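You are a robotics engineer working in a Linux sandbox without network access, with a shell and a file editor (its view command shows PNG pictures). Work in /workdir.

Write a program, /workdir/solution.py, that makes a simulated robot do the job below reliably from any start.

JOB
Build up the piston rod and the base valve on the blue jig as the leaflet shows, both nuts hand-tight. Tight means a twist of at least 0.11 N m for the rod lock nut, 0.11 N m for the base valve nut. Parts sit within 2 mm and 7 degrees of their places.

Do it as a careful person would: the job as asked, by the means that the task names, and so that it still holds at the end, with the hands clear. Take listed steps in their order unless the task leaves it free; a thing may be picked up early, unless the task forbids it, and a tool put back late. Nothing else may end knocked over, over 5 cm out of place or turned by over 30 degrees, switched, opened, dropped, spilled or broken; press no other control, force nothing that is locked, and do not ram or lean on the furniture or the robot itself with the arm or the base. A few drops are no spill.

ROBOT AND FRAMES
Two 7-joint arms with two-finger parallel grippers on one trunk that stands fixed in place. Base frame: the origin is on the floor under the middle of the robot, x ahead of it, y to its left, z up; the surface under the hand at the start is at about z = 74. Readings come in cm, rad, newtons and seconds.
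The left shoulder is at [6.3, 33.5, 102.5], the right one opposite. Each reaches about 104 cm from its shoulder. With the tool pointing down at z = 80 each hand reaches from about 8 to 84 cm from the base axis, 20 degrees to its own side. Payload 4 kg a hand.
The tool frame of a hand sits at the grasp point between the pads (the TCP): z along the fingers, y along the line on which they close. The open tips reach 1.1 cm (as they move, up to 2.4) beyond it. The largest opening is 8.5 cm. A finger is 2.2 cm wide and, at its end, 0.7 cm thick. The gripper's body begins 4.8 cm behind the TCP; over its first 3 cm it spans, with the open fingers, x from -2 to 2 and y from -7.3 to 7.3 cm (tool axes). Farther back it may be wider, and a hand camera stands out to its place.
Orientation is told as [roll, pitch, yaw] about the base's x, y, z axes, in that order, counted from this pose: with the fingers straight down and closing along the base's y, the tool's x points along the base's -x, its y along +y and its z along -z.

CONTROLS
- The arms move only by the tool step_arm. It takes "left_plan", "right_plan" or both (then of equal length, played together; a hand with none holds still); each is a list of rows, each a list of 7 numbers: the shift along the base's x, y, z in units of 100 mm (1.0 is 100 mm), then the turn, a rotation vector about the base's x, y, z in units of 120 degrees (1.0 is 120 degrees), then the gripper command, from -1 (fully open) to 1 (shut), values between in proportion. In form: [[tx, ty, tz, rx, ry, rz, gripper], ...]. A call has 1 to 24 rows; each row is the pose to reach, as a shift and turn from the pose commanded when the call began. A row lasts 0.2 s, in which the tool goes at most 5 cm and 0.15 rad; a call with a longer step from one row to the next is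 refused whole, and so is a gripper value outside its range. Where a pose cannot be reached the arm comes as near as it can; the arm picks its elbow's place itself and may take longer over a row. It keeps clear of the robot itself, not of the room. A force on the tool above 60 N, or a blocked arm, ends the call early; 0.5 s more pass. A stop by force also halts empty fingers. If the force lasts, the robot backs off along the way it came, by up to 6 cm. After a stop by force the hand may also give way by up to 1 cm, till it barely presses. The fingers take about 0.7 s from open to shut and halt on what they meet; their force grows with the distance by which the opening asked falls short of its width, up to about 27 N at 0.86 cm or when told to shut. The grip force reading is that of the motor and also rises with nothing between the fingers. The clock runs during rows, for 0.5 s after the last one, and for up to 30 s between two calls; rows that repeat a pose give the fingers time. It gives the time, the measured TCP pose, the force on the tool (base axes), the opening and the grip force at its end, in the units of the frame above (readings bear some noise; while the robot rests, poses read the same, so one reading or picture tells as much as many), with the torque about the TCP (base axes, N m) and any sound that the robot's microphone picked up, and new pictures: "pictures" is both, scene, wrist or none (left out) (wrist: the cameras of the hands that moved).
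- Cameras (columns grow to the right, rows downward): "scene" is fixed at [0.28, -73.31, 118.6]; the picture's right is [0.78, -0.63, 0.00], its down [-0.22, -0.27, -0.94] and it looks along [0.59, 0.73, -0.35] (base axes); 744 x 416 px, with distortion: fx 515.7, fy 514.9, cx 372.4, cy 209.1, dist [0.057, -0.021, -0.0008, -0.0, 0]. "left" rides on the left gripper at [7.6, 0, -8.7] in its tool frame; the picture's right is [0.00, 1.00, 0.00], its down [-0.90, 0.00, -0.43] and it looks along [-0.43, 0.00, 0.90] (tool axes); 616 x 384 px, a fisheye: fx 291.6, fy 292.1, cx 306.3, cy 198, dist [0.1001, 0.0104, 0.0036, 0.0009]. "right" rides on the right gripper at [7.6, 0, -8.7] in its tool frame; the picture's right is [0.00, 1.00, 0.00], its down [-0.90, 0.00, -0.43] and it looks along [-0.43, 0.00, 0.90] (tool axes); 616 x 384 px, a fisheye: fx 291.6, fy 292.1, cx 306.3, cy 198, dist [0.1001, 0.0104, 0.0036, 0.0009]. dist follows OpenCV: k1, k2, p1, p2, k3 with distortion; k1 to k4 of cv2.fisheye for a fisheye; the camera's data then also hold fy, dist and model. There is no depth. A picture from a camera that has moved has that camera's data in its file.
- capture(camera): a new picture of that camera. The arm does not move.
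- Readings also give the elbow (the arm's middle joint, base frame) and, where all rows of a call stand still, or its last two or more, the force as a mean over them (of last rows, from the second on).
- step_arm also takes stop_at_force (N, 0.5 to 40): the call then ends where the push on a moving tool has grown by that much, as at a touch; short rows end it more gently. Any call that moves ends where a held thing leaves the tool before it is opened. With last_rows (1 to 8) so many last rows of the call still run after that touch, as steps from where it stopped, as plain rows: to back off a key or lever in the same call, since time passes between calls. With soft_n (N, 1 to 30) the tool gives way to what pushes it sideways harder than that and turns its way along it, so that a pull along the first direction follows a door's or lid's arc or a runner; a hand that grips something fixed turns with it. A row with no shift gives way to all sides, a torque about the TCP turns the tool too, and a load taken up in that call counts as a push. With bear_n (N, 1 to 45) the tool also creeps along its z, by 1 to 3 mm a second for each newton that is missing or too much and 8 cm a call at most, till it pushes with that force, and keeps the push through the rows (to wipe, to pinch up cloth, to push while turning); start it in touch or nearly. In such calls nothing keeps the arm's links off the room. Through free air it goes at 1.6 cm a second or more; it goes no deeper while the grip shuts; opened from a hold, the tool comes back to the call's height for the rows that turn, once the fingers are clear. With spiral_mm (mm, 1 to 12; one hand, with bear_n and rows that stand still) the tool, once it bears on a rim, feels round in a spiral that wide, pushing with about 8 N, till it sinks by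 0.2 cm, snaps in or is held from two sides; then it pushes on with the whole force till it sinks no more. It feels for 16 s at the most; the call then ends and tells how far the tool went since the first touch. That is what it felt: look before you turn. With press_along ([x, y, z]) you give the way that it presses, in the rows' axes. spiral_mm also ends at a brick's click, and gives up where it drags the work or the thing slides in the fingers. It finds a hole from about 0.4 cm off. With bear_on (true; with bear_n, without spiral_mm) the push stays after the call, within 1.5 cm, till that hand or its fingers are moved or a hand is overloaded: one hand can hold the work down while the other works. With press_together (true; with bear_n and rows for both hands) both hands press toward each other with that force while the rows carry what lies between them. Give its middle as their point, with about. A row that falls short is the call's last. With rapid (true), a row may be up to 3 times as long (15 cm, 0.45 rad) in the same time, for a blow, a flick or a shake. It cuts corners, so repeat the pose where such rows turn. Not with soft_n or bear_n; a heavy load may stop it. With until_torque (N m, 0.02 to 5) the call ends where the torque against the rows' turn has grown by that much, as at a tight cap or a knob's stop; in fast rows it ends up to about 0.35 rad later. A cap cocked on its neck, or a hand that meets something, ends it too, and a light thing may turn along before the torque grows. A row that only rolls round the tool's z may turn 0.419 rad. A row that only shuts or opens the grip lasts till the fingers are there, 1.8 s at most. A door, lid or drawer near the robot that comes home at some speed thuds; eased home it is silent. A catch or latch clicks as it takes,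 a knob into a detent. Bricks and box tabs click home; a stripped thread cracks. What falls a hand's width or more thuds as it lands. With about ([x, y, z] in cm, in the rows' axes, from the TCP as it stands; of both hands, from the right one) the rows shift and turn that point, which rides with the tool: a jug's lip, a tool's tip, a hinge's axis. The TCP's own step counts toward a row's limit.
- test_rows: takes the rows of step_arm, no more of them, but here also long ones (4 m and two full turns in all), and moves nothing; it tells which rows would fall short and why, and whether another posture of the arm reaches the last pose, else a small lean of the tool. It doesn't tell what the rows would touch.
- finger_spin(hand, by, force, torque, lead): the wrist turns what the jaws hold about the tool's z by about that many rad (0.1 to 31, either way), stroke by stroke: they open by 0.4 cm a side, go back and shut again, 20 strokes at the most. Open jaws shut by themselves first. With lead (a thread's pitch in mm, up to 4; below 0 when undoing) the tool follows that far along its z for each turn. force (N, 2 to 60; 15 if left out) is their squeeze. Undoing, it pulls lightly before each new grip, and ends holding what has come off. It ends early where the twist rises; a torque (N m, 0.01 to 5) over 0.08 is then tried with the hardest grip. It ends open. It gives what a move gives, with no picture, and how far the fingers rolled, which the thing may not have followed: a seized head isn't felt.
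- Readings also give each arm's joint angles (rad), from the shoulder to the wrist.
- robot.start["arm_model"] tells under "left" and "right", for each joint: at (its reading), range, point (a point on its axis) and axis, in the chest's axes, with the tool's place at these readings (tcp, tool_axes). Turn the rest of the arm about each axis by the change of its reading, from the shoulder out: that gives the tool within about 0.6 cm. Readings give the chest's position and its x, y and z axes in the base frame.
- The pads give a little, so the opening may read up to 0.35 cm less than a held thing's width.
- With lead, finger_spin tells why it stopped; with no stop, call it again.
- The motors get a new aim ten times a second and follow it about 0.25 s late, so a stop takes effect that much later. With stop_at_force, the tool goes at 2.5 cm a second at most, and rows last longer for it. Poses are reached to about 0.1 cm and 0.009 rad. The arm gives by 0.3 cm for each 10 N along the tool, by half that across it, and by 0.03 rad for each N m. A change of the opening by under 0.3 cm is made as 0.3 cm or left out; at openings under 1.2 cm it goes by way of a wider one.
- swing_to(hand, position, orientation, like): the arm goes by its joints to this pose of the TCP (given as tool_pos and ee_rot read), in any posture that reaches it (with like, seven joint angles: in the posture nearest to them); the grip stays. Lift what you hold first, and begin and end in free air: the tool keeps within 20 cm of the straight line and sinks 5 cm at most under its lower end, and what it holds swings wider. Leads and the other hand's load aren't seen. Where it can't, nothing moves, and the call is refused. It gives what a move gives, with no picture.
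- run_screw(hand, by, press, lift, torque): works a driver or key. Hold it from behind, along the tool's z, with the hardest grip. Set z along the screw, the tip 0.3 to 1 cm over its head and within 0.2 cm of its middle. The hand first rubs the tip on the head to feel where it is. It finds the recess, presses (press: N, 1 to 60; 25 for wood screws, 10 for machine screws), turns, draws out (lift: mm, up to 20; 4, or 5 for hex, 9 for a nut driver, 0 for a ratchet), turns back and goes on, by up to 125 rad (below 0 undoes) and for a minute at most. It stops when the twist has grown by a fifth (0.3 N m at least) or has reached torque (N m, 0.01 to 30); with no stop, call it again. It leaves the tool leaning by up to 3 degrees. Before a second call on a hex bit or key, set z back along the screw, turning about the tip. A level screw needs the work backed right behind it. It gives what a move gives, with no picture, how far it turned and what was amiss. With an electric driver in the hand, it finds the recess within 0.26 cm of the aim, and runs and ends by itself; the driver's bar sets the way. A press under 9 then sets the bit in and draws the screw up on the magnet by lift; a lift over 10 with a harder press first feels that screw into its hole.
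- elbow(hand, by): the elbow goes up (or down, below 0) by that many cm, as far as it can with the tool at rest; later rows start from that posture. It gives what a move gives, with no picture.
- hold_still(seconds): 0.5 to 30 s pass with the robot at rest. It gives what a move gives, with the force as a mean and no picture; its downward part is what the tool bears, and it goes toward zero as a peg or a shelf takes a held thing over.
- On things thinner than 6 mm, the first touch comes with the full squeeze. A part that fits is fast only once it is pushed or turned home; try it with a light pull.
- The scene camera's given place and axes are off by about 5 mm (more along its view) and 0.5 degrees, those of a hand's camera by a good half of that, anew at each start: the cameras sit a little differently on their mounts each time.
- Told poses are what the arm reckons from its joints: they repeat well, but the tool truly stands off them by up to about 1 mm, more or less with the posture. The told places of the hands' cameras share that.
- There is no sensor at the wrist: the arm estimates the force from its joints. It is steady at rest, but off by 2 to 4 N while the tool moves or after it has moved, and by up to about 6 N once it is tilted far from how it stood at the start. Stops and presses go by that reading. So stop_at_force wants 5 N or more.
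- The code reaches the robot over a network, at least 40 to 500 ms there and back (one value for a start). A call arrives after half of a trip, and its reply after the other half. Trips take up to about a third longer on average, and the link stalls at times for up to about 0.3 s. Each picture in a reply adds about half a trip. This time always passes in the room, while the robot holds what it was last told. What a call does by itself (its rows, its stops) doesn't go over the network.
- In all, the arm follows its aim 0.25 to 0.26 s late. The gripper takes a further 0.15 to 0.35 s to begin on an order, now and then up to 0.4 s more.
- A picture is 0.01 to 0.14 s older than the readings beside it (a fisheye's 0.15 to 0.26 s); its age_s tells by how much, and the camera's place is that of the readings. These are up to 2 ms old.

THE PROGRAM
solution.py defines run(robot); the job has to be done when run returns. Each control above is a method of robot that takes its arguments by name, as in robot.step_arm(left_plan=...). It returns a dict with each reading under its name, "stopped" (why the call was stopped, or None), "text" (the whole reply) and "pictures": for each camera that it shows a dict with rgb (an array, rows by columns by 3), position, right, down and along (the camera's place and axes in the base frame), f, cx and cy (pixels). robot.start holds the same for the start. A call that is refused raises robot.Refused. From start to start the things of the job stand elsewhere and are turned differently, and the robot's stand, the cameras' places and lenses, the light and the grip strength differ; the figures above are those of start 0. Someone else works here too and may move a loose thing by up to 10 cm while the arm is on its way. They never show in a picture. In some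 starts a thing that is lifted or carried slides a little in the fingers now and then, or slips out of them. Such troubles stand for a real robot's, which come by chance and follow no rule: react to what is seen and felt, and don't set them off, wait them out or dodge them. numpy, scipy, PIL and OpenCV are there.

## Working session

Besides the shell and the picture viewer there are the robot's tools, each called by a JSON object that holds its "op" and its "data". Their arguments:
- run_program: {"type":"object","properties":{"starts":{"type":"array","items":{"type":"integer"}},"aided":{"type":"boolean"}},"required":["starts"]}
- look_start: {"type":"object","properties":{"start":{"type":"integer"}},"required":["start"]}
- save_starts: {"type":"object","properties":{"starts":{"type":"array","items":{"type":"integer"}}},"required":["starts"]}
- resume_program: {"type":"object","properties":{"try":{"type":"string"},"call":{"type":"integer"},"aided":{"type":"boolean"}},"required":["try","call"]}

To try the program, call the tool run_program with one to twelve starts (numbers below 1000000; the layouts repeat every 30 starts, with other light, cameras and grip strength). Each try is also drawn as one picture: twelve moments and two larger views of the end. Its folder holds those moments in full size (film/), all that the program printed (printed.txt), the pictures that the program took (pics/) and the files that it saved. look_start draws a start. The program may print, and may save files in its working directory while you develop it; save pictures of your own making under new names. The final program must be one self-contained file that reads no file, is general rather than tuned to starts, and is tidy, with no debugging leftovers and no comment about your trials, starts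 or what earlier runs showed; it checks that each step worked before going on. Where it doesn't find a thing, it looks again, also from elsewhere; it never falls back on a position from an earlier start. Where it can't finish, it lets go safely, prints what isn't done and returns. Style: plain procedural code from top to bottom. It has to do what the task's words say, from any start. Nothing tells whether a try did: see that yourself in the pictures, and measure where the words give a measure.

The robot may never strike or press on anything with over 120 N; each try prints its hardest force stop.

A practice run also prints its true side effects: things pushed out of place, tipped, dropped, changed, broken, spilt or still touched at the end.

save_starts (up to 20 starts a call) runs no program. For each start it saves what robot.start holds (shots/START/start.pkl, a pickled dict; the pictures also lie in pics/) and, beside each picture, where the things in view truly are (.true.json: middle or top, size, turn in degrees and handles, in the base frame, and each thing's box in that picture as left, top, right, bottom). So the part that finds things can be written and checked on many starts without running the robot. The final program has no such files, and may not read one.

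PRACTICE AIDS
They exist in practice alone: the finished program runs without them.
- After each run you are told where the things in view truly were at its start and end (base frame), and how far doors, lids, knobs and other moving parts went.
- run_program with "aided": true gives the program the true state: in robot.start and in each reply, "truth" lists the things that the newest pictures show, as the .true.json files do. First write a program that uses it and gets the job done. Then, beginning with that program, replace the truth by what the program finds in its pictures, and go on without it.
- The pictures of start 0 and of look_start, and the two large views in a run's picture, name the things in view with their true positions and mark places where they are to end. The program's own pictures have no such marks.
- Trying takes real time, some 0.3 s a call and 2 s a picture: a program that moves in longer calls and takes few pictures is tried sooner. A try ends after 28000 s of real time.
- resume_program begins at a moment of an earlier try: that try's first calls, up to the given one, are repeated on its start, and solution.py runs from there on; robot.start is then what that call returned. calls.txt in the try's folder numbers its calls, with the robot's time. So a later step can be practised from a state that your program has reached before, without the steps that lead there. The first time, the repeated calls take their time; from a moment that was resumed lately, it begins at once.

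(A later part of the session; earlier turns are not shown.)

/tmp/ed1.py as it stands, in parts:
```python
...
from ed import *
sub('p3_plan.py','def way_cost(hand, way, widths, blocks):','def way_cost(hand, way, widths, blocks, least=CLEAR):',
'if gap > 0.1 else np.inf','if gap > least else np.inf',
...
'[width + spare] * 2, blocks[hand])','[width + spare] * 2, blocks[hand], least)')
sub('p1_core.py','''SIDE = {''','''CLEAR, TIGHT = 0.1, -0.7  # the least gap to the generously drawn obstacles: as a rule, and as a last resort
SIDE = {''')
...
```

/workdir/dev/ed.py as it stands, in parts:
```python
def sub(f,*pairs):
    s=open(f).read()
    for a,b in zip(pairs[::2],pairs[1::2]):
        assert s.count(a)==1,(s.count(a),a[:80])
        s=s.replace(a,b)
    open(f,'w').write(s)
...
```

```bash
cd /workdir/dev; pkill -f e48.py; python - <<'EOF'
s=open('/tmp/ed1.py').read()
a=s.index("sub('p3_plan.py'"); b=s.index("sub('p1_core.py'")
s=s[:a]+s[b:]
s=s.replace("""sub('p1_core.py','''SIDE = {''','''CLEAR""","""sub('p1_core.py','''\\nSIDE = {''','''\\nCLEAR""")
open('/tmp/ed1.py','w').write(s)
EOF
python /tmp/ed1.py && export OMP_NUM_THREADS=1 OPENBLAS_NUM_THREADS=1 && timeout 550 python e46.py 0 150; (OMP_NUM_THREADS=1 OPENBLAS_NUM_THREADS=1 python e48.py 40 200 > /tmp/e48.out 2>&1 &)
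```

```text
Counter({(np.str_('jig'), 'direct'): 45, (np.str_('board'), 'direct'): 28, (np.str_('leaf'), 'direct'): 24, (np.str_('jig'), 'move'): 20, (np.str_('leaf'), 'move'): 10, (np.str_('leaf'), 'tight'): 8, (np.str_('board'), 'move'): 7, (np.str_('leaf'), 'NONE'): 4, (np.str_('leaf'), 'turn'): 2, (np.str_('jig'), 'tight'): 1, (np.str_('board'), 'tight'): 1})
5 L20 valve body leaf d0.7 rel jig [ 29.9 -35.8] leaf 12.4,-2.5,-45.4 tight
8 L21 rebound bumper leaf d0.9 rel jig [24.1  8.3] leaf 6.4,46.3,2.2 tight
12 L18 guide bush leaf d0.8 rel jig [ 27.9 -38.1] leaf 10.4,-2.9,-45.5 tight
13 L26 cone spring leaf d0.7 rel jig [ 23.9 -39.1] leaf 6.7,-1.7,-45.6 NONE
18 L26 top-out spring leaf d0.1 rel jig [22.1  7.7] leaf 4.9,45.1,1.2 tight
31 L16 cone spring jig d0.4 rel jig [6.  4.3] leaf -11.8,44.4,0.9 tight
45 L27 spacer sleeve board d0.1 rel jig [ 15.2 -24.2] leaf -1.8,5.5,-37.6 tight
59 L23 spacer sleeve leaf d1.1 rel jig [ 21.9 -48. ] leaf 5.1,-2.0,-45.9 tight
70 L19 top-out spring leaf d0.2 rel jig [31.1  9.3] leaf 12.5,44.4,1.3 turn
78 L21 top-out spring leaf d0.6 rel jig [ 32.5 -39.7] leaf 14.7,-1.7,-45.8 NONE
96 L24 valve bolt leaf d1.2 rel jig [ 27.2 -38.7] leaf 10.3,-2.2,-44.9 tight
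98 L10 base valve nut leaf d0.4 rel jig [ 15.  -22.9] leaf -1.3,9.1,-33.9 tight
105 L8 spacer sleeve leaf d0.1 rel jig [17.  -6.6] leaf -1.0,25.5,-17.6 tight
112 L5 striker cap leaf d0.4 rel jig [ 32.7 -39.4] leaf 14.9,-2.6,-46.1 NONE
119 L12 base valve nut leaf d0.2 rel jig [ 28.8 -38. ] leaf 10.5,-1.1,-43.7 NONE
141 L11 valve bolt leaf d0.5 rel jig [ 24.5 -37. ] leaf 7.4,-1.4,-44.2 turn
```

```bash
cd /workdir/dev; cat /tmp/e48.out | tail -40; ps aux | grep e48 | head; wc -l p*.py; cat build.sh
```

```text
40 jig [65.  3.]  20s
41 jig [70.  8.]  17s
42 jig [65. -2.]  18s
43 jig [ 65. -12.] nut:move 19s
44 jig [60. -7.] nut:move 21s
45 jig [65. -2.]  18s
46 jig [ 70. -12.] nut:move 22s
47 jig [65.  8.]  18s
48 jig [60.  3.] bumper:move 25s
49 jig [60.  3.]  19s
50 jig [65. 13.]  17s
51 jig [65. -7.]  18s
52 jig [65.  3.]  19s
53 jig [55.  8.]  19s
54 jig [60. -2.]  20s
55 jig [65. 13.] body:high 21s
56 jig [ 65. -17.]  19s
57 jig [65. -2.] nut:move spring:move 25s
58 jig [60. 13.]  19s
agent     8735  0.0  0.0   4320  2664 ?        S    12:56   0:00 grep e48
  310 p1_core.py
  378 p2_see.py
  296 p3_plan.py
  451 p4_job.py
    4 pv.py
 1439 total
#!/bin/bash
cd /workdir/dev; if [ "$1" = final ]; then cat p[0-9]_*.py > ../solution.py; else cat p[0-9]_*.py tail.py $1 > ../solution.py; fi; python -m py_compile ../solution.py && wc -l ../solution.py
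```

```bash
cd /workdir/dev; cat p1_core.py
```

```text
"""Builds up the piston rod and the base valve on the blue jig.

Lengths are in cm, angles in degrees. A pose is (x, y, z, azimuth, tilt): the fingers lean
by the tilt from straight down toward the azimuth, with the hand camera on the upper side.
"""
from collections import namedtuple
from itertools import product
from types import SimpleNamespace

import cv2
import numpy as np
from scipy import ndimage, optimize
from scipy.spatial.transform import Rotation

TABLE = 74.0
HOVER = TABLE + 5.5
TRAVEL = 106.0
CELL = 0.15
WIDE = 8.5
CLEAR, TIGHT = 0.1, -0.7  # the least gap to the generously drawn obstacles: as a rule, and as a last resort
SIDE = {"left": 1, "right": -1}
CAMERA_PLACE = np.array([7.6, 0.0, -8.7])
CAMERA_AXES = np.array([[0, 1, 0], [-0.9026, 0, -0.4305], [-0.4305, 0, 0.9026]])
TOOL_AT_ZERO = np.diag([-1.0, 1.0, -1.0])
GREY = (0.35, 0.1, 0.0)

JIG_SIZE, BOARD_SIZE = (20.0, 9.0), (17.0, 11.0)
JIG_TOP, SCREW_TOP, CLAMP_TOP, SHOULDER = TABLE + 1.2, TABLE + 1.42, TABLE + 4.2, TABLE + 15.6
BOARD_TOP, PEG_SEAT, PEG_TOP = TABLE + 0.8, TABLE + 1.9, TABLE + 3.1
LEAFLET_HEIGHT, LEAFLET_LEAN = 27.0, 0.56
PITCH, NUT_FLATS = 0.125, 1.7
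NUDGES = [(0, 0)] + [(0.09, angle) for angle in (0, 180, 90, 270)] + [(0.16, angle) for angle in (45, 225, 135, 315, 0, 180, 90, 270)]

# The camera's places for looking at the jig: how far short of it, how high, how far round it, and the hand's tilt.
JIG_VIEWS = (2, 119, 0, 25), (6, 111, -70, 28), (2, 111, 0, 12), (6, 111, 70, 28), (6, 111, 0, 45)

# What the parts go onto: how far along the jig it stands, its top, and the radii of the edges on that top.
POSTS = {"rod": (4.5, TABLE + 20.5, (0.2, 0.5)),
         "nest": (-5.5, TABLE + 4.15, (1.4, 1.75)),
         "bolt": (-5.5, TABLE + 7.65, (0.2, 0.45))}

# The pads take a part where it has this width, this far (lift) above its foot. From afar it is a spot:
# radius, tones of its rim, blueness of its core. From close by its top has the tones of face at the radius ring.
Part = namedtuple("Part", "size height width lift spot ring face")
PARTS = {
    "foam buffer": Part(3.4, 2.6, 3.4, 0.2, (2.08, 0.50, -0.38, 0.02, -0.40), 1.0, (0.51, -0.41, 0.20)),
    "striker cap": Part(4.4, 1.0, 4.4, 0.15, (2.55, 1.28, 0.10, -0.76, 0.05), 1.4, (1.36, 0.10, -0.84)),
    "rod seal": Part(3.6, 0.9, 3.6, 0.2, (1.88, 0.34, 0.12, -0.70, 0.05), 1.5, (0.35, 0.12, -0.93)),
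    "guide bush": Part(4.2, 2.0, 2.8, 0.8, (2.22, 0.34, 0.13, 0.07, -0.02), 1.1, (0.34, 0.13, 0.0)),
    "rebound bumper": Part(2.5, 1.0, 2.5, 0.15, (1.66, 0.87, -0.32, -0.21, -0.13), 0.95, (1.02, -0.54, -0.25)),
    "top-out spring": Part(2.2, 2.6, 2.2, 0.3, (1.47, -0.02, 0.59, -0.65, 0.59), 0.92, (-0.01, 0.68, -0.45)),
    "spring collar": Part(2.8, 0.8, 2.8, 0.15, (1.61, 0.37, 0.07, 0.44, 0.04), 1.0, (0.36, 0.07, 0.43)),
    "stop plate": Part(2.3, 0.5, 2.3, -0.4, (1.25, 0.36, 0.12, -0.05, 0.10), 0.8, (0.35, 0.12, -0.18)),
    "small disc": Part(1.9, 0.2, 1.9, -0.4, (1.05, 0.49, -0.28, -0.20, -0.05), 0.7, (0.56, -0.55, -0.45)),
    "large disc": Part(2.7, 0.2, 2.7, -0.4, (1.5, 0.0, 0.56, -0.25, 0.25), 0.9, (-0.07, 0.64, -0.43)),
    "banded piston": Part(3.2, 1.5, 3.2, 0.15, (1.88, 0.81, -0.26, -0.59, -0.30), 1.35, (0.88, -0.38, -0.61)),
    "spacer sleeve": Part(1.8, 1.0, 1.8, 0.15, (0.98, 0.24, 0.09, -0.88, 0.08), 0.65, (0.33, 0.12, -0.92)),
    "rod lock nut": Part(1.9, 1.2, 1.7, 0.2, (1.01, 0.29, 0.04, -0.21, 0.27), 0.52, (0.15, 0.46, -0.37)),
    "valve bolt": Part(1.9, 4.1, 0.8, 1.0, (1.05, 0.35, -0.15, -0.18, -0.14), 0.68, (0.40, -0.20, -0.25)),
    "valve body": Part(3.6, 1.1, 3.6, 0.15, (1.89, 0.37, 0.08, -0.21, 0.09), 1.5, (0.36, 0.08, -0.20)),
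    "cone spring": Part(2.05, 1.2, 1.9, 0.17, (1.36, 0.56, 0.55, -0.48, 0.31), 0.8, (0.80, 0.80, -0.56)),
    "base valve nut": Part(1.9, 0.85, 1.7, 0.15, (0.98, 0.32, 0.08, -0.07, 0.08), 0.62, (0.34, 0.09, -0.08)),
}

# Parts that have a right way up: how high their widest section is, and their widths just above it and at the top.
ONE_WAY = {"foam buffer": (1.1, 3.1, 2.6), "striker cap": (0.5, 3.9, 3.9), "rod seal": (0.9, 3.6, 3.6),
           "guide bush": (0.6, 2.8, 2.8), "rod lock nut": (0.8, 1.45, 1.45), "valve bolt": (0.7, 0.8, 0.8),
           "cone spring": (0.1, 2.2, 1.6)}

# How far from upright the tapered parts lean when they lie on their side.
ON_SIDE = {"guide bush": 116, "cone spring": 104, "valve bolt": 99}

# Rings that show on a part's top alone: their radius, a plain radius beside them, and which tone differs by how much.
MARKS = {"striker cap": (1.9, 1.6, 2, -0.18), "rod seal": (1.1, 1.45, 2, 0.4), "rod lock nut": (0.45, 0.75, 1, 0.6)}

# The leaflet's steps: the part, what it goes onto, and how high over the bench its foot comes to lie.
STEPS = [("foam buffer", "rod", 4.2), ("striker cap", "rod", 6.8), ("rod seal", "rod", 7.8),
         ("guide bush", "rod", 8.7), ("rebound bumper", "rod", 10.7), ("top-out spring", "rod", 11.7),
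         ("spring collar", "rod", 14.25), ("stop plate", "rod", 15.65), ("small disc", "rod", 16.2),
         ("large disc", "rod", 16.4), ("banded piston", "rod", 16.65), ("large disc", "rod", 18.2),
         ("small disc", "rod", 18.45), ("spacer sleeve", "rod", 18.7), ("rod lock nut", "rod", 19.7),
         ("valve bolt", "nest", 3.55), ("valve body", "bolt", 4.35), ("large disc", "bolt", 5.5),
         ("cone spring", "bolt", 5.7), ("base valve nut", "bolt", 6.9)]

now = SimpleNamespace()


# ---------------------------------------------------------------- moving

def heading(angle):
    return np.array([np.cos(np.radians(angle)), np.sin(np.radians(angle))])


def wrap(angle, period=360):
    return (angle + period / 2) % period - period / 2


def tool_axes(azimuth, tilt):
    turn = Rotation.from_euler("ZY", [azimuth, -tilt], degrees=True)
    return turn.as_matrix() @ np.diag([1.0, -1.0, -1.0])


def measured_axes(hand):
    return Rotation.from_euler("xyz", now.reply[hand + "_ee_rot"]).as_matrix() @ TOOL_AT_ZERO


def pose_of(hand):
    axes = measured_axes(hand)
    azimuth = np.degrees(np.arctan2(axes[0, 1], -axes[1, 1]))
    tilt = np.degrees(np.arctan2(axes[2, 0], -axes[2, 2]))
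    return np.array([*now.reply[hand + "_tool_pos"], azimuth, tilt])


def opening(hand):
    return now.reply[hand + "_gripper_width"]


def shifted(pose, dx=0.0, dy=0.0, dz=0.0):
    return np.array(pose, float) + [dx, dy, dz, 0, 0]


def at_height(pose, z):
    return shifted(pose, dz=z - pose[2])


def pose_with(point, place, azimuth, tilt):
    """The pose that puts this point of the tool's frame at this place."""
    return np.array([*(place - tool_axes(azimuth, tilt) @ point), azimuth, tilt])


def line_through(poses, step, turn):
    """Poses at most a step and a turn apart, along straight lines from the first pose through the others."""
    path, pose = [], poses[0]
    for target in poses[1:]:
        way = np.array(target, float) - pose
        way[3] = wrap(way[3])
        count = int(max(1, np.ceil(np.linalg.norm(way[:3]) / step), np.ceil(np.hypot(*way[3:]) / turn)))
        path += [pose + way * (k + 1) / count for k in range(count)]
        pose = path[-1]
    return path


def note(hand, reply, wanted=None):
    """Keeps a reply, and the pose from which the hand's next rows count: its readings scatter round that pose."""
    now.reply = reply
    place, axes = np.array(reply[hand + "_tool_pos"]), measured_axes(hand)
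    if wanted is not None and np.abs(wanted[:3] - place).max() < 0.12:
        turn = Rotation.from_matrix(tool_axes(*wanted[3:]) @ axes.T).as_rotvec()
        place, axes = place + 0.7 * (wanted[:3] - place), Rotation.from_rotvec(0.7 * turn).as_matrix() @ axes
    now.aim[hand] = place, axes


def rows_for(hand, poses):
    place, axes = now.aim[hand]
    rows = []
    for pose in poses:
        turn = Rotation.from_matrix(tool_axes(*pose[3:]) @ axes.T).as_rotvec() / np.radians(120)
        rows.append([float(v) for v in (*(pose[:3] - place) / 10, *turn, now.grip[hand])])
    return rows


def set_width(hand, width):
    now.grip[hand] = float(np.clip(1 - width / 4.27, -1, 1))


def jaws(hand, width):
    set_width(hand, width)
    now.reply = now.robot.step_arm(**{hand + "_plan": [[0, 0, 0, 0, 0, 0, now.grip[hand]]] * 3})


def move(hand, *targets, step=4.5, width=None, hold=0):
    """Goes through the poses in straight lines; tells whether the last one was reached."""
    if width is not None:
        set_width(hand, width)
    path = line_through([pose_of(hand), *targets], step, 7.5)
    path += path[-1:] * hold
    while path:
        part, path = path[:24], path[24:]
        try:
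            note(hand, now.robot.step_arm(**{hand + "_plan": rows_for(hand, part)}), part[-1])
        except now.robot.Refused:
            return False
        miss = pose_of(hand) - part[-1]
        if now.reply["stopped"] or np.abs(miss[:3]).max() > 0.5 or np.abs(wrap(miss[3:])).max() > 2.5:
            return False
    return True


def lower(hand, pose, step, force):
    """Goes straight down to the pose; tells whether it got there without a touch."""
    over = at_height(pose, pose_of(hand)[2])
    path = line_through([pose_of(hand), over], 3, 5)[:-1] + line_through([over, pose], step, 5)
    for first in range(0, len(path), 24):
        part = path[first:first + 24]
        reply = now.robot.step_arm(**{hand + "_plan": rows_for(hand, part)}, stop_at_force=force)
        note(hand, reply, at_height(pose, reply[hand + "_tool_pos"][2]) if reply["stopped"] else part[-1])
        if reply["stopped"]:
            return False
    return True


def arm_posture(hand, pose):
    """Joint angles with the elbow straight up, the wrist's distance from the shoulder, and the elbow."""
    side, axes, upper, fore = SIDE[hand], tool_axes(*pose[3:]), 42.1, 31.4
    shoulder = np.array([6.0, 33.0 * side, 102.5])
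    wrist = np.array(pose[:3]) - 31.0 * axes[:, 2] - shoulder
    span, plane = np.linalg.norm(wrist), np.arctan2(wrist[1], wrist[0])
    bend = np.arccos(np.clip((span ** 2 - upper ** 2 - fore ** 2) / (2 * upper * fore), -1, 1))
    lean = np.arccos(wrist[2] / span) - np.arctan2(fore * np.sin(bend), upper + fore * np.cos(bend))
    rest = Rotation.from_euler("ZY", [plane, lean + bend]).as_matrix().T @ axes @ np.diag([-1.0, -1.0, 1.0])
    roll, pitch, spin = np.arctan2(rest[1, 2], rest[0, 2]), np.arccos(np.clip(rest[2, 2], -1, 1)), np.arctan2(rest[2, 1], -rest[2, 0])
    if abs(roll) > np.pi / 2:
        roll, pitch, spin = wrap(roll + np.pi, 2 * np.pi), -pitch, wrap(spin + np.pi, 2 * np.pi)
    elbow = shoulder + upper * np.array([np.sin(lean) * np.cos(plane), np.sin(lean) * np.sin(plane), np.cos(lean)])
    return np.array([-side * plane, lean, 0, bend, side * roll, pitch, side * spin]), span, elbow


def swing(hand, pose):
    """Goes by the joints to a pose in free air, ending with the elbow up."""
    orientation = Rotation.from_matrix(tool_axes(*pose[3:]) @ TOOL_AT_ZERO).as_euler("xyz")
    try:
        note(hand, now.robot.swing_to(hand=hand, position=[float(v) for v in pose[:3]], orientation=orientation.tolist(),
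                                      like=arm_posture(hand, pose)[0].tolist()), pose)
    except now.robot.Refused:
        return False
    return np.abs(pose_of(hand)[:3] - pose[:3]).max() < 1


def roll(hand, angle):
    """Turns the hand about its fingers' axis, counterclockwise as seen from above."""
    axis, count = -measured_axes(hand)[:, 2], int(abs(angle) / 20) + 1
    rows = [[0, 0, 0, *(float(v) for v in axis * angle / 120 * (k + 1) / count), now.grip[hand]] for k in range(count)]
    note(hand, now.robot.step_arm(**{hand + "_plan": rows}))


def entry_over(hand, pose):
    """A pose at travel height over this one, drawn toward the shoulder as far as the reach needs."""
    entry = at_height(pose, max(TRAVEL, pose[2]))
    inward = np.array([6, 33 * SIDE[hand]]) + 31 * tool_axes(*pose[3:])[:2, 2] - pose[:2]
    for _ in range(25):
        if arm_posture(hand, entry)[1] < 71:
            break
        entry = shifted(entry, *inward / np.linalg.norm(inward))
    return entry


def rise(hand):
    pose = pose_of(hand)
    if pose[2] < TRAVEL - 1:
        move(hand, at_height(pose, min(pose[2] + 4, TRAVEL)), entry_over(hand, pose))


def rest_pose(hand):
    return np.array([30, 52 * SIDE[hand], 110, 0, 10.0])


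def park(hand):
    if np.linalg.norm(pose_of(hand)[:3] - rest_pose(hand)[:3]) > 3:
        rise(hand)
        if not swing(hand, rest_pose(hand)):
            move(hand, rest_pose(hand))


def travel(hand, pose):
    """Clears the other hand away and goes to a pose at travel height."""
    park("left" if hand == "right" else "right")
    rise(hand)
    if swing(hand, pose) or swing(hand, pose):
        return True
    park(hand)
    return swing(hand, pose) or move(hand, pose)


# ---------------------------------------------------------------- cameras

def mounted(view, mounts):
    """The view with its camera placed by the tool's pose and by the correction of that hand's mount."""
    mount = mounts[view["hand"]]
    axes = CAMERA_AXES @ Rotation.from_rotvec(mount[3:]).as_matrix().T @ view["tool"].T
    return dict(view, axes=axes, place=view["tcp"] + view["tool"] @ (CAMERA_PLACE + mount[:3]))


def tones(rgb):
    """Redness, blueness and lightness of each pixel as logarithms, counted from the green bench's."""
    logs = np.log(cv2.GaussianBlur(rgb.astype(np.float32), (0, 0), 0.6) + 12)
    tone = np.dstack([logs[..., 0] - logs[..., 1], logs[..., 2] - logs[..., 1], logs[..., 1]])
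    bench = (tone[..., 0] < -0.2) & (np.abs(tone[..., 1]) < 0.3) & (tone[..., 2] > 4)
    return tone - (np.median(tone[bench], axis=0) if bench.sum() > 500 else np.float32([-0.4, -0.1, 4.9]))


def look(hand):
    now.reply = now.robot.step_arm(**{hand + "_plan": [[0, 0, 0, 0, 0, 0, now.grip[hand]]]}, pictures="wrist")
    view = dict(now.reply["pictures"][hand], hand=hand, tool=measured_axes(hand), opening=opening(hand),
                tcp=np.array(now.reply[hand + "_tool_pos"]))
    view["tone"] = tones(view["rgb"])
    return mounted(view, now.mounts)


def project(view, points):
    local = (np.asarray(points, float) - view["place"]) @ view["axes"].T
    off = np.hypot(local[..., 0], local[..., 1]) + 1e-9
    angle = np.arctan2(off, local[..., 2])
    scale = angle * np.polyval([*view["dist"][3::-1], 1], angle ** 2) / off
    return local[..., :2] * scale[..., None] * [view["f"], view["fy"]] + [view["cx"], view["cy"]]


def camera_over(x, y, z, azimuth, tilt):
    """The pose that puts the hand's camera at this place."""
    return pose_with(CAMERA_PLACE, np.array([x, y, z]), azimuth, tilt)
```

```bash
cd /workdir/dev; cat p2_see.py
```

```text
# ---------------------------------------------------------------- finding things

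def sample(view, points, columns=()):
    """The tones at these points, and where neither the fingers nor these columns (place, radius, top) hide them."""
    pixels = project(view, points).astype(np.float32)
    column, row = pixels[..., 0], pixels[..., 1]
    aside = np.abs(column - view["cx"])
    clear = (row > 3) & (aside < 300) & ((row < 215) | ((row < 330) & (aside < 11 * view["opening"] - 10)))
    x, y, z = np.moveaxis(points - view["place"], -1, 0)
    for xy, radius, top in columns:
        dx, dy = xy - view["place"][:2]
        share = np.clip((dx * x + dy * y) / (x ** 2 + y ** 2 + 1e-9), (top - view["place"][2]) / z, 1)
        clear &= np.hypot(dx - share * x, dy - share * y) > radius
    return cv2.remap(view["tone"], column, row, cv2.INTER_LINEAR), clear


def level_grid(centre, half, step, z):
    xs, ys = (c + np.arange(-round(h / step), round(h / step) + 1) * step for c, h in zip(centre, half))
    return np.stack(np.meshgrid(xs, ys, [z], indexing="ij"), -1)[:, :, 0]


def fused(views, grid, columns):
    """Tones on the grid as the median of the three steepest views, and where any view shows it."""
    layers, slants = [], []
    for view in views:
        tone, clear = sample(view, grid, columns)
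        ray = grid - view["place"]
        layers.append(tone)
        slants.append(np.where(clear, np.hypot(ray[..., 0], ray[..., 1]) / -ray[..., 2], 9))
    order = np.argsort(slants, axis=0)[:3]
    layers = np.take_along_axis(np.array(layers), order[..., None], 0)
    slants = np.take_along_axis(np.array(slants), order, 0)
    return np.median(np.where(slants[..., None] < 1.1, layers, layers[0]), axis=0), slants[0] < 1.1


def large_patches(mask):
    labels, _ = ndimage.label(mask)
    return (labels > 0) & (np.bincount(labels.ravel())[labels] * CELL ** 2 > 25)


def bare_bench(tone, seen):
    colour = np.hypot(tone[..., 0], tone[..., 1])
    green = ((colour < 0.1) & seen).astype(np.float32)
    light = cv2.GaussianBlur(tone[..., 2] * green, (0, 0), 14) / (cv2.GaussianBlur(green, (0, 0), 14) + 1e-3)
    odd = np.hypot(colour, 0.3 * (tone[..., 2] - light))
    return large_patches((cv2.GaussianBlur(odd, (0, 0), 1) < 0.15) & seen)


def bare_board(tone, seen):
    return large_patches((np.hypot(tone[..., 0] - 0.35, tone[..., 1] - 0.09) < 0.15) & (tone[..., 2] > 0.15) & seen)


def on_plate(plate, along, across):
    middle, angle = plate
    return middle + along * heading(angle) + across * heading(angle + 90)


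def beyond(points, plate, size):
    """How far the points lie outside the edge of a plate, given as its middle and heading."""
    offset = points[..., :2] - plate[0]
    return np.maximum(np.abs(offset @ heading(plate[1])) - size[0] / 2, np.abs(offset @ heading(plate[1] + 90)) - size[1] / 2)


def find_plate(mask, grid, size):
    """Middle and heading of the rectangle of this size that the mask fills best, or None."""
    around, coarse = level_grid((0, 0), (12.6, 12.6), 2 * CELL, 0), mask[::2, ::2].astype(np.float32)
    best, plate = 0.55, None
    for angle in range(0, 180, 2):
        edge = beyond(around, ((0, 0), angle), size)
        inner, outer = (edge < 0) & (edge > -1.5), (edge > 0) & (edge < 1.5)
        fill = cv2.filter2D(coarse, -1, inner / inner.sum() - outer / outer.sum())
        if fill.max() > best:
            best, plate = fill.max(), (grid[::2, ::2, :2].reshape(-1, 2)[fill.argmax()], angle)
    return plate


def find_jig(tone, grid):
    """The blue plate, heading from the nest toward the rod's clamp, or None."""
    blue = (tone[..., 1] > 0.5) & (tone[..., 0] < 0.2)
    jig = find_plate(blue, grid, JIG_SIZE)
    if jig is None:
        return None
    ends = [beyond(grid, (on_plate(jig, along, 0), jig[1]), (4.5, 4.5)) < 0 for along in (4.5, -4.5)]
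    return jig[0], jig[1] + (0 if tone[..., 2][ends[0]].mean() > tone[..., 2][ends[1]].mean() else 180)


def find_leaflet(bench, grid):
    """The x of the leaflet's foot and the y of its two ends, or None."""
    rows, columns = np.flatnonzero(bench.sum(axis=1) > 60), np.flatnonzero(bench.sum(axis=0) > 60)
    inner = np.s_[rows[0] + 15:rows[-1] - 15, columns[0] + 15:columns[-1] - 15]
    labels, count = ndimage.label(ndimage.binary_opening(~bench[inner], np.ones((3, 3)), iterations=18))
    best = None
    for label in np.unique(labels[-20:]):
        points = grid[inner][labels == label]
        if label and (best is None or len(points) > len(best)):
            best = points
    if best is None:
        return None
    foot = best[best[:, 0] < best[:, 0].min() + 2.5]
    return best[:, 0].min(), foot[:, 1].min(), foot[:, 1].max()


def pegs():
    return [on_plate(now.board, along, across) for along in (-5.6, 0, 5.6) for across in (-2.8, 2.8)]


def post_place(post):
    return on_plate(now.jig, POSTS[post][0], 0)


def post_columns():
    """The rod's clamp and the two posts with all that goes onto them, as columns (place, radius, top)."""
    rod, bolt = post_place("rod"), post_place("bolt")
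    return [(rod, 3.0, CLAMP_TOP), (rod, 2.0, POSTS["rod"][1]), (bolt, 1.9, POSTS["bolt"][1])]


def ground(points):
    """The height of the jig's plate, the disc board or the bench under these points."""
    on_jig, on_board = beyond(points, now.jig, JIG_SIZE) < -0.25, beyond(points, now.board, BOARD_SIZE) < -0.25
    return np.where(on_jig, JIG_TOP, np.where(on_board, BOARD_TOP, TABLE))


def in_reach(points):
    return np.hypot(points[..., 0] - 6, np.abs(points[..., 1]) - 33) < 92


def small_things(tone, seen, bench, grid):
    """Spots that have the size of a part: each one's place, and its looks (radius, rim tones, core blueness)."""
    ground = bench | (beyond(grid, now.jig, JIG_SIZE) < 0.3) | (beyond(grid, now.board, BOARD_SIZE) < 0.3)
    depth = cv2.GaussianBlur(ndimage.distance_transform_edt(~ground) * CELL, (0, 0), 1)
    peaks = (depth == ndimage.maximum_filter(depth, 19)) & (depth > 0.5) & (depth < 2.7) & in_reach(grid)
    spots = []
    for i, j in np.argwhere(peaks):
        near = np.s_[max(i - 25, 0):i + 26, max(j - 25, 0):j + 26]
        places, radius = grid[near][..., :2], depth[i, j] + 0.1
        away = np.linalg.norm(places - grid[i, j, :2], axis=-1)
        if not seen[near][away < radius + 0.3].all() or ground[near][np.abs(away - radius - 0.7) < 0.15].mean() < 0.6:
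            continue
        body = ~ground[near] & (away < radius + 0.4)
        xy, radius = places[body].mean(axis=0), np.sqrt(body.sum() / np.pi) * CELL
        away = np.linalg.norm(places - xy, axis=-1)
        rim = np.median(tone[near][(away > 0.45 * radius) & (away < 0.8 * radius)], axis=0)
        if all(np.linalg.norm(xy - other) > 1.4 for other, _ in spots):
            spots.append((xy, np.r_[radius, rim, tone[near][away < 0.4, 1].mean()]))
    return spots


def new_patches(tone, seen, bench, grid):
    """Place and tones of each patch of a part's size, in reach and off the leaflet, that was not there at first."""
    (foot, low, high), x, y = now.leaflet, grid[..., 0], grid[..., 1]
    top = cv2.fillConvexPoly(np.zeros(bench.shape, np.uint8), cv2.convexHull(np.argwhere(bench)[:, ::-1].astype(np.int32)), 1)
    new = (np.linalg.norm((tone - now.first_map) * [1, 1, 0.4], axis=-1) > 0.14) & seen & ~bench & ~bare_board(tone, seen)
    new &= (top > 0) & (ndimage.distance_transform_edt(~bench) * CELL < 6) & in_reach(grid)
    new &= (x < foot) | (np.maximum(low - y, y - high) > 0.5 * (x - foot))
    labels, _ = ndimage.label(ndimage.binary_opening(new, np.ones((3, 3))))
    areas = np.bincount(labels.ravel()) * CELL ** 2
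    patches = [labels == label for label in np.flatnonzero((areas > 0.35) & (areas < 25))]
    return [(grid[patch][:, :2].mean(axis=0), np.median(tone[patch], axis=0)) for patch in patches]


def peg_tones(views, peg):
    """The tones of what sits on this peg, from that one of the steepest views which has the least glare."""
    ring = np.array([[[*peg + 0.7 * heading(angle), PEG_SEAT + 0.2] for angle in range(0, 360, 10)]])
    samples = [sample(view, ring, post_columns()) for view in sorted(views, key=lambda view: np.linalg.norm(view["place"][:2] - peg))]
    rims = [np.median(tone[0], axis=0) for tone, clear in samples if clear.all()]
    return min(rims[:3], key=lambda tone: tone[2], default=np.zeros(3))


def rings(view, centres, radii):
    """Tones on level circles round each centre, as centre x radius x direction x tone."""
    angles = np.arange(0, 360, 7.5)
    offsets = np.r_[heading(angles), [0 * angles]].T * np.asarray(radii)[:, None, None]
    pixels = project(view, np.reshape(centres, (-1, 1, 3)) + offsets.reshape(-1, 3)).astype(np.float32)
    tone = cv2.remap(view["tone"], pixels[..., 0], pixels[..., 1], cv2.INTER_LINEAR)
    return tone.reshape(-1, len(radii), len(angles), 3)


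def round_centre(view, guess, inner, outer, reach):
    """The point near the guess, at its height, round which edges between these radii run most evenly."""
    centre, radii = np.array(guess, float), np.arange(inner - 0.06, outer + 0.12, 0.06)
    for half, step in ((reach, 0.12), (0.12, 0.04), (0.04, 0.01)):
        centres = level_grid(centre[:2], (half, half), step, centre[2]).reshape(-1, 3)
        tone = rings(view, centres, radii) * [1, 1, 0.6]
        edges = tone[:, 2:] - tone[:, :-2]
        edges /= np.sqrt(1 + (edges ** 2).sum(axis=-1, keepdims=True) / 0.3 ** 2)
        centre = centres[(edges.mean(axis=2) ** 2).sum(axis=(1, 2)).argmax()]
    return centre


def screw_pixel(view, guess):
    """Where the picture shows the jig's screw that is near this point, or None."""
    centre = np.array(guess)
    for _ in range(5):
        grid = level_grid(centre[:2], (0.92, 0.92), 0.04, centre[2])
        tone, clear = sample(view, grid)
        away, blue = np.linalg.norm(grid - centre, axis=-1), tone[..., 1] - tone[..., 0]
        plate, head = np.percentile(blue[away < 0.8], 75), np.percentile(blue[away < 0.6], 10)
        weight = np.clip(2 * (plate - blue) / (plate - head + 1e-3) - 0.5, 0, 1) * (away < 0.68)
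        if not clear.all() or plate - head < 0.35 or not weight.any():
            return None
        centre = np.tensordot(weight, grid) / weight.sum()
    alone = np.percentile(blue[np.abs(away - 0.7) < 0.05], 5) > 0.6 * plate + 0.4 * head
    return project(view, centre) if alone and 0.35 < weight.sum() * 0.04 ** 2 < 1.0 else None


def screws_of(jig):
    return np.array([[*on_plate(jig, along, across), SCREW_TOP] for along in (-8.8, 8.8) for across in (-3.3, 3.3)])


def fit_mounts(views):
    """The hand cameras' mounts and the jig's place that best explain where the views show its screws, or None."""
    def unpack(values):
        return dict(zip(SIDE, values[:12].reshape(2, 6))), (values[12:14], values[14])

    def misses(values):
        mounts, jig = unpack(values)
        pixels = [project(mounted(view, mounts), screws_of(jig)[k]) - pixel for view, k, pixel in sightings]
        return np.r_[np.ravel(pixels), values[:12] * np.repeat([1, 50, 1, 50], 3)]

    values = np.r_[np.zeros(12), now.jig[0], now.jig[1]]
    for _ in range(3):
        mounts, jig = unpack(values)
        sightings = [(view, k, screw_pixel(mounted(view, mounts), screw))
                     for view in views for k, screw in enumerate(screws_of(jig))]
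        sightings = [sighting for sighting in sightings if sighting[2] is not None]
        if len(sightings) < 4:
            return None
        fit = optimize.least_squares(misses, values, x_scale="jac", loss="soft_l1", f_scale=0.5)
        values = fit.x
    fewest = min(sum(view["hand"] == hand for view, _, _ in sightings) for hand in SIDE)
    return unpack(values) if fewest >= 8 and np.median(np.abs(fit.fun)) < 0.6 else None


def corner_heading(view, centre, radius):
    """Where a corner of the hexagon round this centre points."""
    tone = rings(view, centre, [radius - 0.06, radius, radius + 0.06, radius + 0.4])[0] * [1, 1, 0.4]
    inside = np.linalg.norm(tone[:3] - np.median(tone[3], axis=0), axis=-1).mean(axis=0)
    return np.degrees(np.angle(inside @ np.exp(6j * np.radians(np.arange(0, 360, 7.5))))) / 6


def part_centre(view, name, xy, foot, reach):
    part = PARTS[name]
    radii = POSTS["bolt"][2] if name == "valve bolt" else (0.35, part.size / 2 + 0.15)
    return round_centre(view, [*xy, foot + part.height], *radii, reach)[:2]


def offset_of(view, name, xy, foot, reach):
    """How far an upright part stands from this place; a slanting view tells that only sideways."""
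    offset, ray = part_centre(view, name, xy, foot, reach) - xy, xy - view["place"][:2]
    return offset - ray * (offset @ ray) / (ray @ ray) * (np.linalg.norm(ray) > 4.5)


def face_share(view, name, xy, foot, glare=0.0):
    """How much of the way round this place the picture shows the top of this part, whitened by up to so much glare."""
    part = PARTS[name]
    tone = rings(view, [*xy, foot + (0.7 if name == "valve bolt" else part.height)], [part.ring])[0, 0]
    red, blue, light = np.subtract(part.face, GREY)
    logs = np.log(np.exp([light + red, light + blue, light]) + np.linspace(0, glare, 15)[:, None])
    faces = np.c_[logs[:, :2] - logs[:, 2:], logs[:, 2]] + GREY
    return (np.linalg.norm((tone[:, None] - faces) * [1, 1, 0.4], axis=-1).min(axis=1) < 0.25).mean()


# ---------------------------------------------------------------- telling how a part lies

def sections(name):
    part = PARTS[name]
    return ONE_WAY.get(name, (part.height, part.size, part.size))


def circle(width, height, toward, lean):
    """Points round a part's axis, which leans from upright toward a heading."""
    side, ahead, (cos, sin) = np.r_[heading(toward + 90), 0], np.r_[heading(toward), 0], heading(lean)
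    up = np.array([0, 0, 1])
    return heading(np.arange(0, 360, 15)).T * width / 2 @ [cos * ahead - sin * up, side] + height * (sin * ahead + cos * up)


def bulk_height(name):
    """About how high over its foot a part's centre of mass lies."""
    base = sections(name)[0]
    return base / 2 + (PARTS[name].height - base) / 3


def leaning(toward, lean):
    """The same lie, told with a lean between 0 and 180."""
    return wrap(toward + 180 * (wrap(lean) < 0)), abs(wrap(lean))


def rims(name, toward, lean):
    """Four circles that outline a part, counted from the middle of its widest section."""
    part, (base, neck, top) = PARTS[name], sections(name)
    outline = (part.size, 0), (part.size, base), (neck, base), (top, part.height)
    return np.array([circle(width, height - base / 2, toward, lean) for width, height in outline])


def resting(outline, xy):
    """Where the middle of the widest section is when a part with this outline rests at this place."""
    return np.array([*xy, (ground(outline + [*xy, 0]) - outline[..., 2]).max()])


def standing_out(view, grid, name, columns):
    """How clearly each point of the grid may belong to this part, not to the ground; where edges run; what is in sight."""
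    (tone, clear), blue = sample(view, grid, columns), PARTS[name].spot[1] < 0.1
    odd = tone @ np.float32([-0.3, 0.7, 0] if blue else [1, -0.3, 0]) - 0.2 * np.minimum(tone[..., 2], 0)
    edge = beyond(grid, now.jig, JIG_SIZE) if blue else beyond(grid, now.board, BOARD_SIZE)
    plate = (edge < -0.3) & (odd > 0.2) & clear
    if plate.sum() > 300:
        unlike = np.linalg.norm((tone - np.median(tone[plate], axis=0)) * [1, 1, 0.4], axis=-1)
        odd = np.where(edge < 0.6, np.minimum(odd, unlike), odd)
    odd = cv2.morphologyEx((np.clip(odd / 0.12 - 0.7, 0, 1) * clear).astype(np.float32), cv2.MORPH_OPEN, np.ones((3, 3)))
    solid = ndimage.binary_fill_holes(ndimage.binary_closing(odd > 0.5, iterations=2))
    slope = np.linalg.norm(np.array(np.gradient(tone * [1, 1, 0.6], axis=(0, 1))), axis=(0, 3))
    return np.maximum(odd, ndimage.binary_erosion(solid)).astype(np.float32), np.tanh(slope / 0.08), clear.astype(np.uint8)


def silhouette(view, grid, points):
    """The cells of the grid that the view shows covered by a part with these rims."""
    ray = points - view["place"]
    flat = view["place"] + ray * (grid[0, 0, 2] - view["place"][2]) / ray[..., 2:]
    cells = ((flat - grid[0, 0])[..., 1::-1] / (grid[1, 0, 0] - grid[0, 0, 0]) * 16).astype(np.int32)
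    shape = np.zeros(grid.shape[:2], np.uint8)
    for first in range(0, len(cells), 2):
        cv2.fillConvexPoly(shape, cv2.convexHull(cells[first:first + 2].reshape(-1, 2)), 1, shift=4)
    return shape


def outline_match(shape, mask, edges, clear):
    """How well a view shows something inside the shape, nothing just outside, and an edge between; how much of it is in sight."""
    band = cv2.getStructuringElement(cv2.MORPH_ELLIPSE, (7, 7))
    areas = shape, shape - cv2.erode(shape, band), cv2.dilate(shape, band) - shape
    inside, inner, outer = (cv2.mean(mask, area & clear)[0] for area in areas)
    edge = cv2.mean(edges, (shape - cv2.erode(shape, band[2:5, 2:5])) & clear)[0]
    return (0.3 * inside + 0.7 * inner - outer + edge) / 2, cv2.mean(clear, areas[2])[0]


def shows_mark(views, name, xy):
    """Whether a part that lies flat shows the ring of its top."""
    (ring, plain, channel, contrast), foot = MARKS[name], float(ground(xy))
    centres = [[*part_centre(view, name, xy, foot, 0.36), foot + PARTS[name].height] for view in views]
    tone = np.mean([rings(view, centre, (ring, plain))[0, ..., channel] for view, centre in zip(views, centres)], axis=(0, 2))
    return (tone[0] - tone[1]) / contrast > 0.45


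def fit_outline(views, name, guess, columns, least):
    """Where the part lies near this place, toward what heading and by how much it leans; None if it matches too badly."""
    def lie_of(values):
        toward, lean = values[2:] * 40
        return values[:2] - circle(0, bulk_height(name) - sections(name)[0] / 2, toward, lean)[0, :2], toward, lean

    def shapes(values, count=4):
        xy, toward, lean = lie_of(values)
        outline = rims(name, toward, lean)
        outline += resting(outline, xy)
        return [silhouette(view, grid, outline[:count]) for view in views]

    def mismatch(values):
        matches, shown = np.transpose([outline_match(shape, *mask) for shape, mask in zip(shapes(values), masks)])
        return -matches @ shown / max(shown.sum(), 0.5 * len(views))

    def improved(values, step, tries):
        simplex = values + np.vstack([np.zeros(4), step * np.eye(4)])
        return optimize.minimize(mismatch, values, method="Nelder-Mead", options=dict(initial_simplex=simplex, maxfev=tries))

    grid = level_grid(guess, (6, 6), 0.07, float(ground(guess)) + 0.5)
    masks = [standing_out(view, grid, name, columns) for view in views]
    away = np.linalg.norm(grid[..., :2] - guess, axis=-1)
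    filled = cv2.GaussianBlur(np.mean(masks, axis=0)[0], (0, 0), PARTS[name].size / 0.25) * np.exp(-(away / 5) ** 2)
    start = grid.reshape(-1, 3)[filled.argmax(), :2]
    lies = [(0, 0), (0, 180), *product(range(0, 360, 90), [45]), *product(range(0, 360, 45), [100])]
    fits = sorted((improved(np.r_[start, np.divide(lie, 40)], 0.4, 70) for lie in lies), key=lambda fit: fit.fun)
    best = min((improved(fit.x, 0.2, 160) for fit in fits[:4]), key=lambda fit: fit.fun)
    if -best.fun < least:
        return None
    inside = [sample(view, grid)[0][shape & mask[2] > 0] for view, shape, mask in zip(views, shapes(best.x, 2), masks)]
    if np.linalg.norm((np.median(np.vstack(inside), axis=0) - PARTS[name].spot[1:4]) * [1, 1, 0.5]) > 0.36:
        return None
    xy, toward, lean = lie_of(best.x)
    return xy, *leaning(toward, lean)
```

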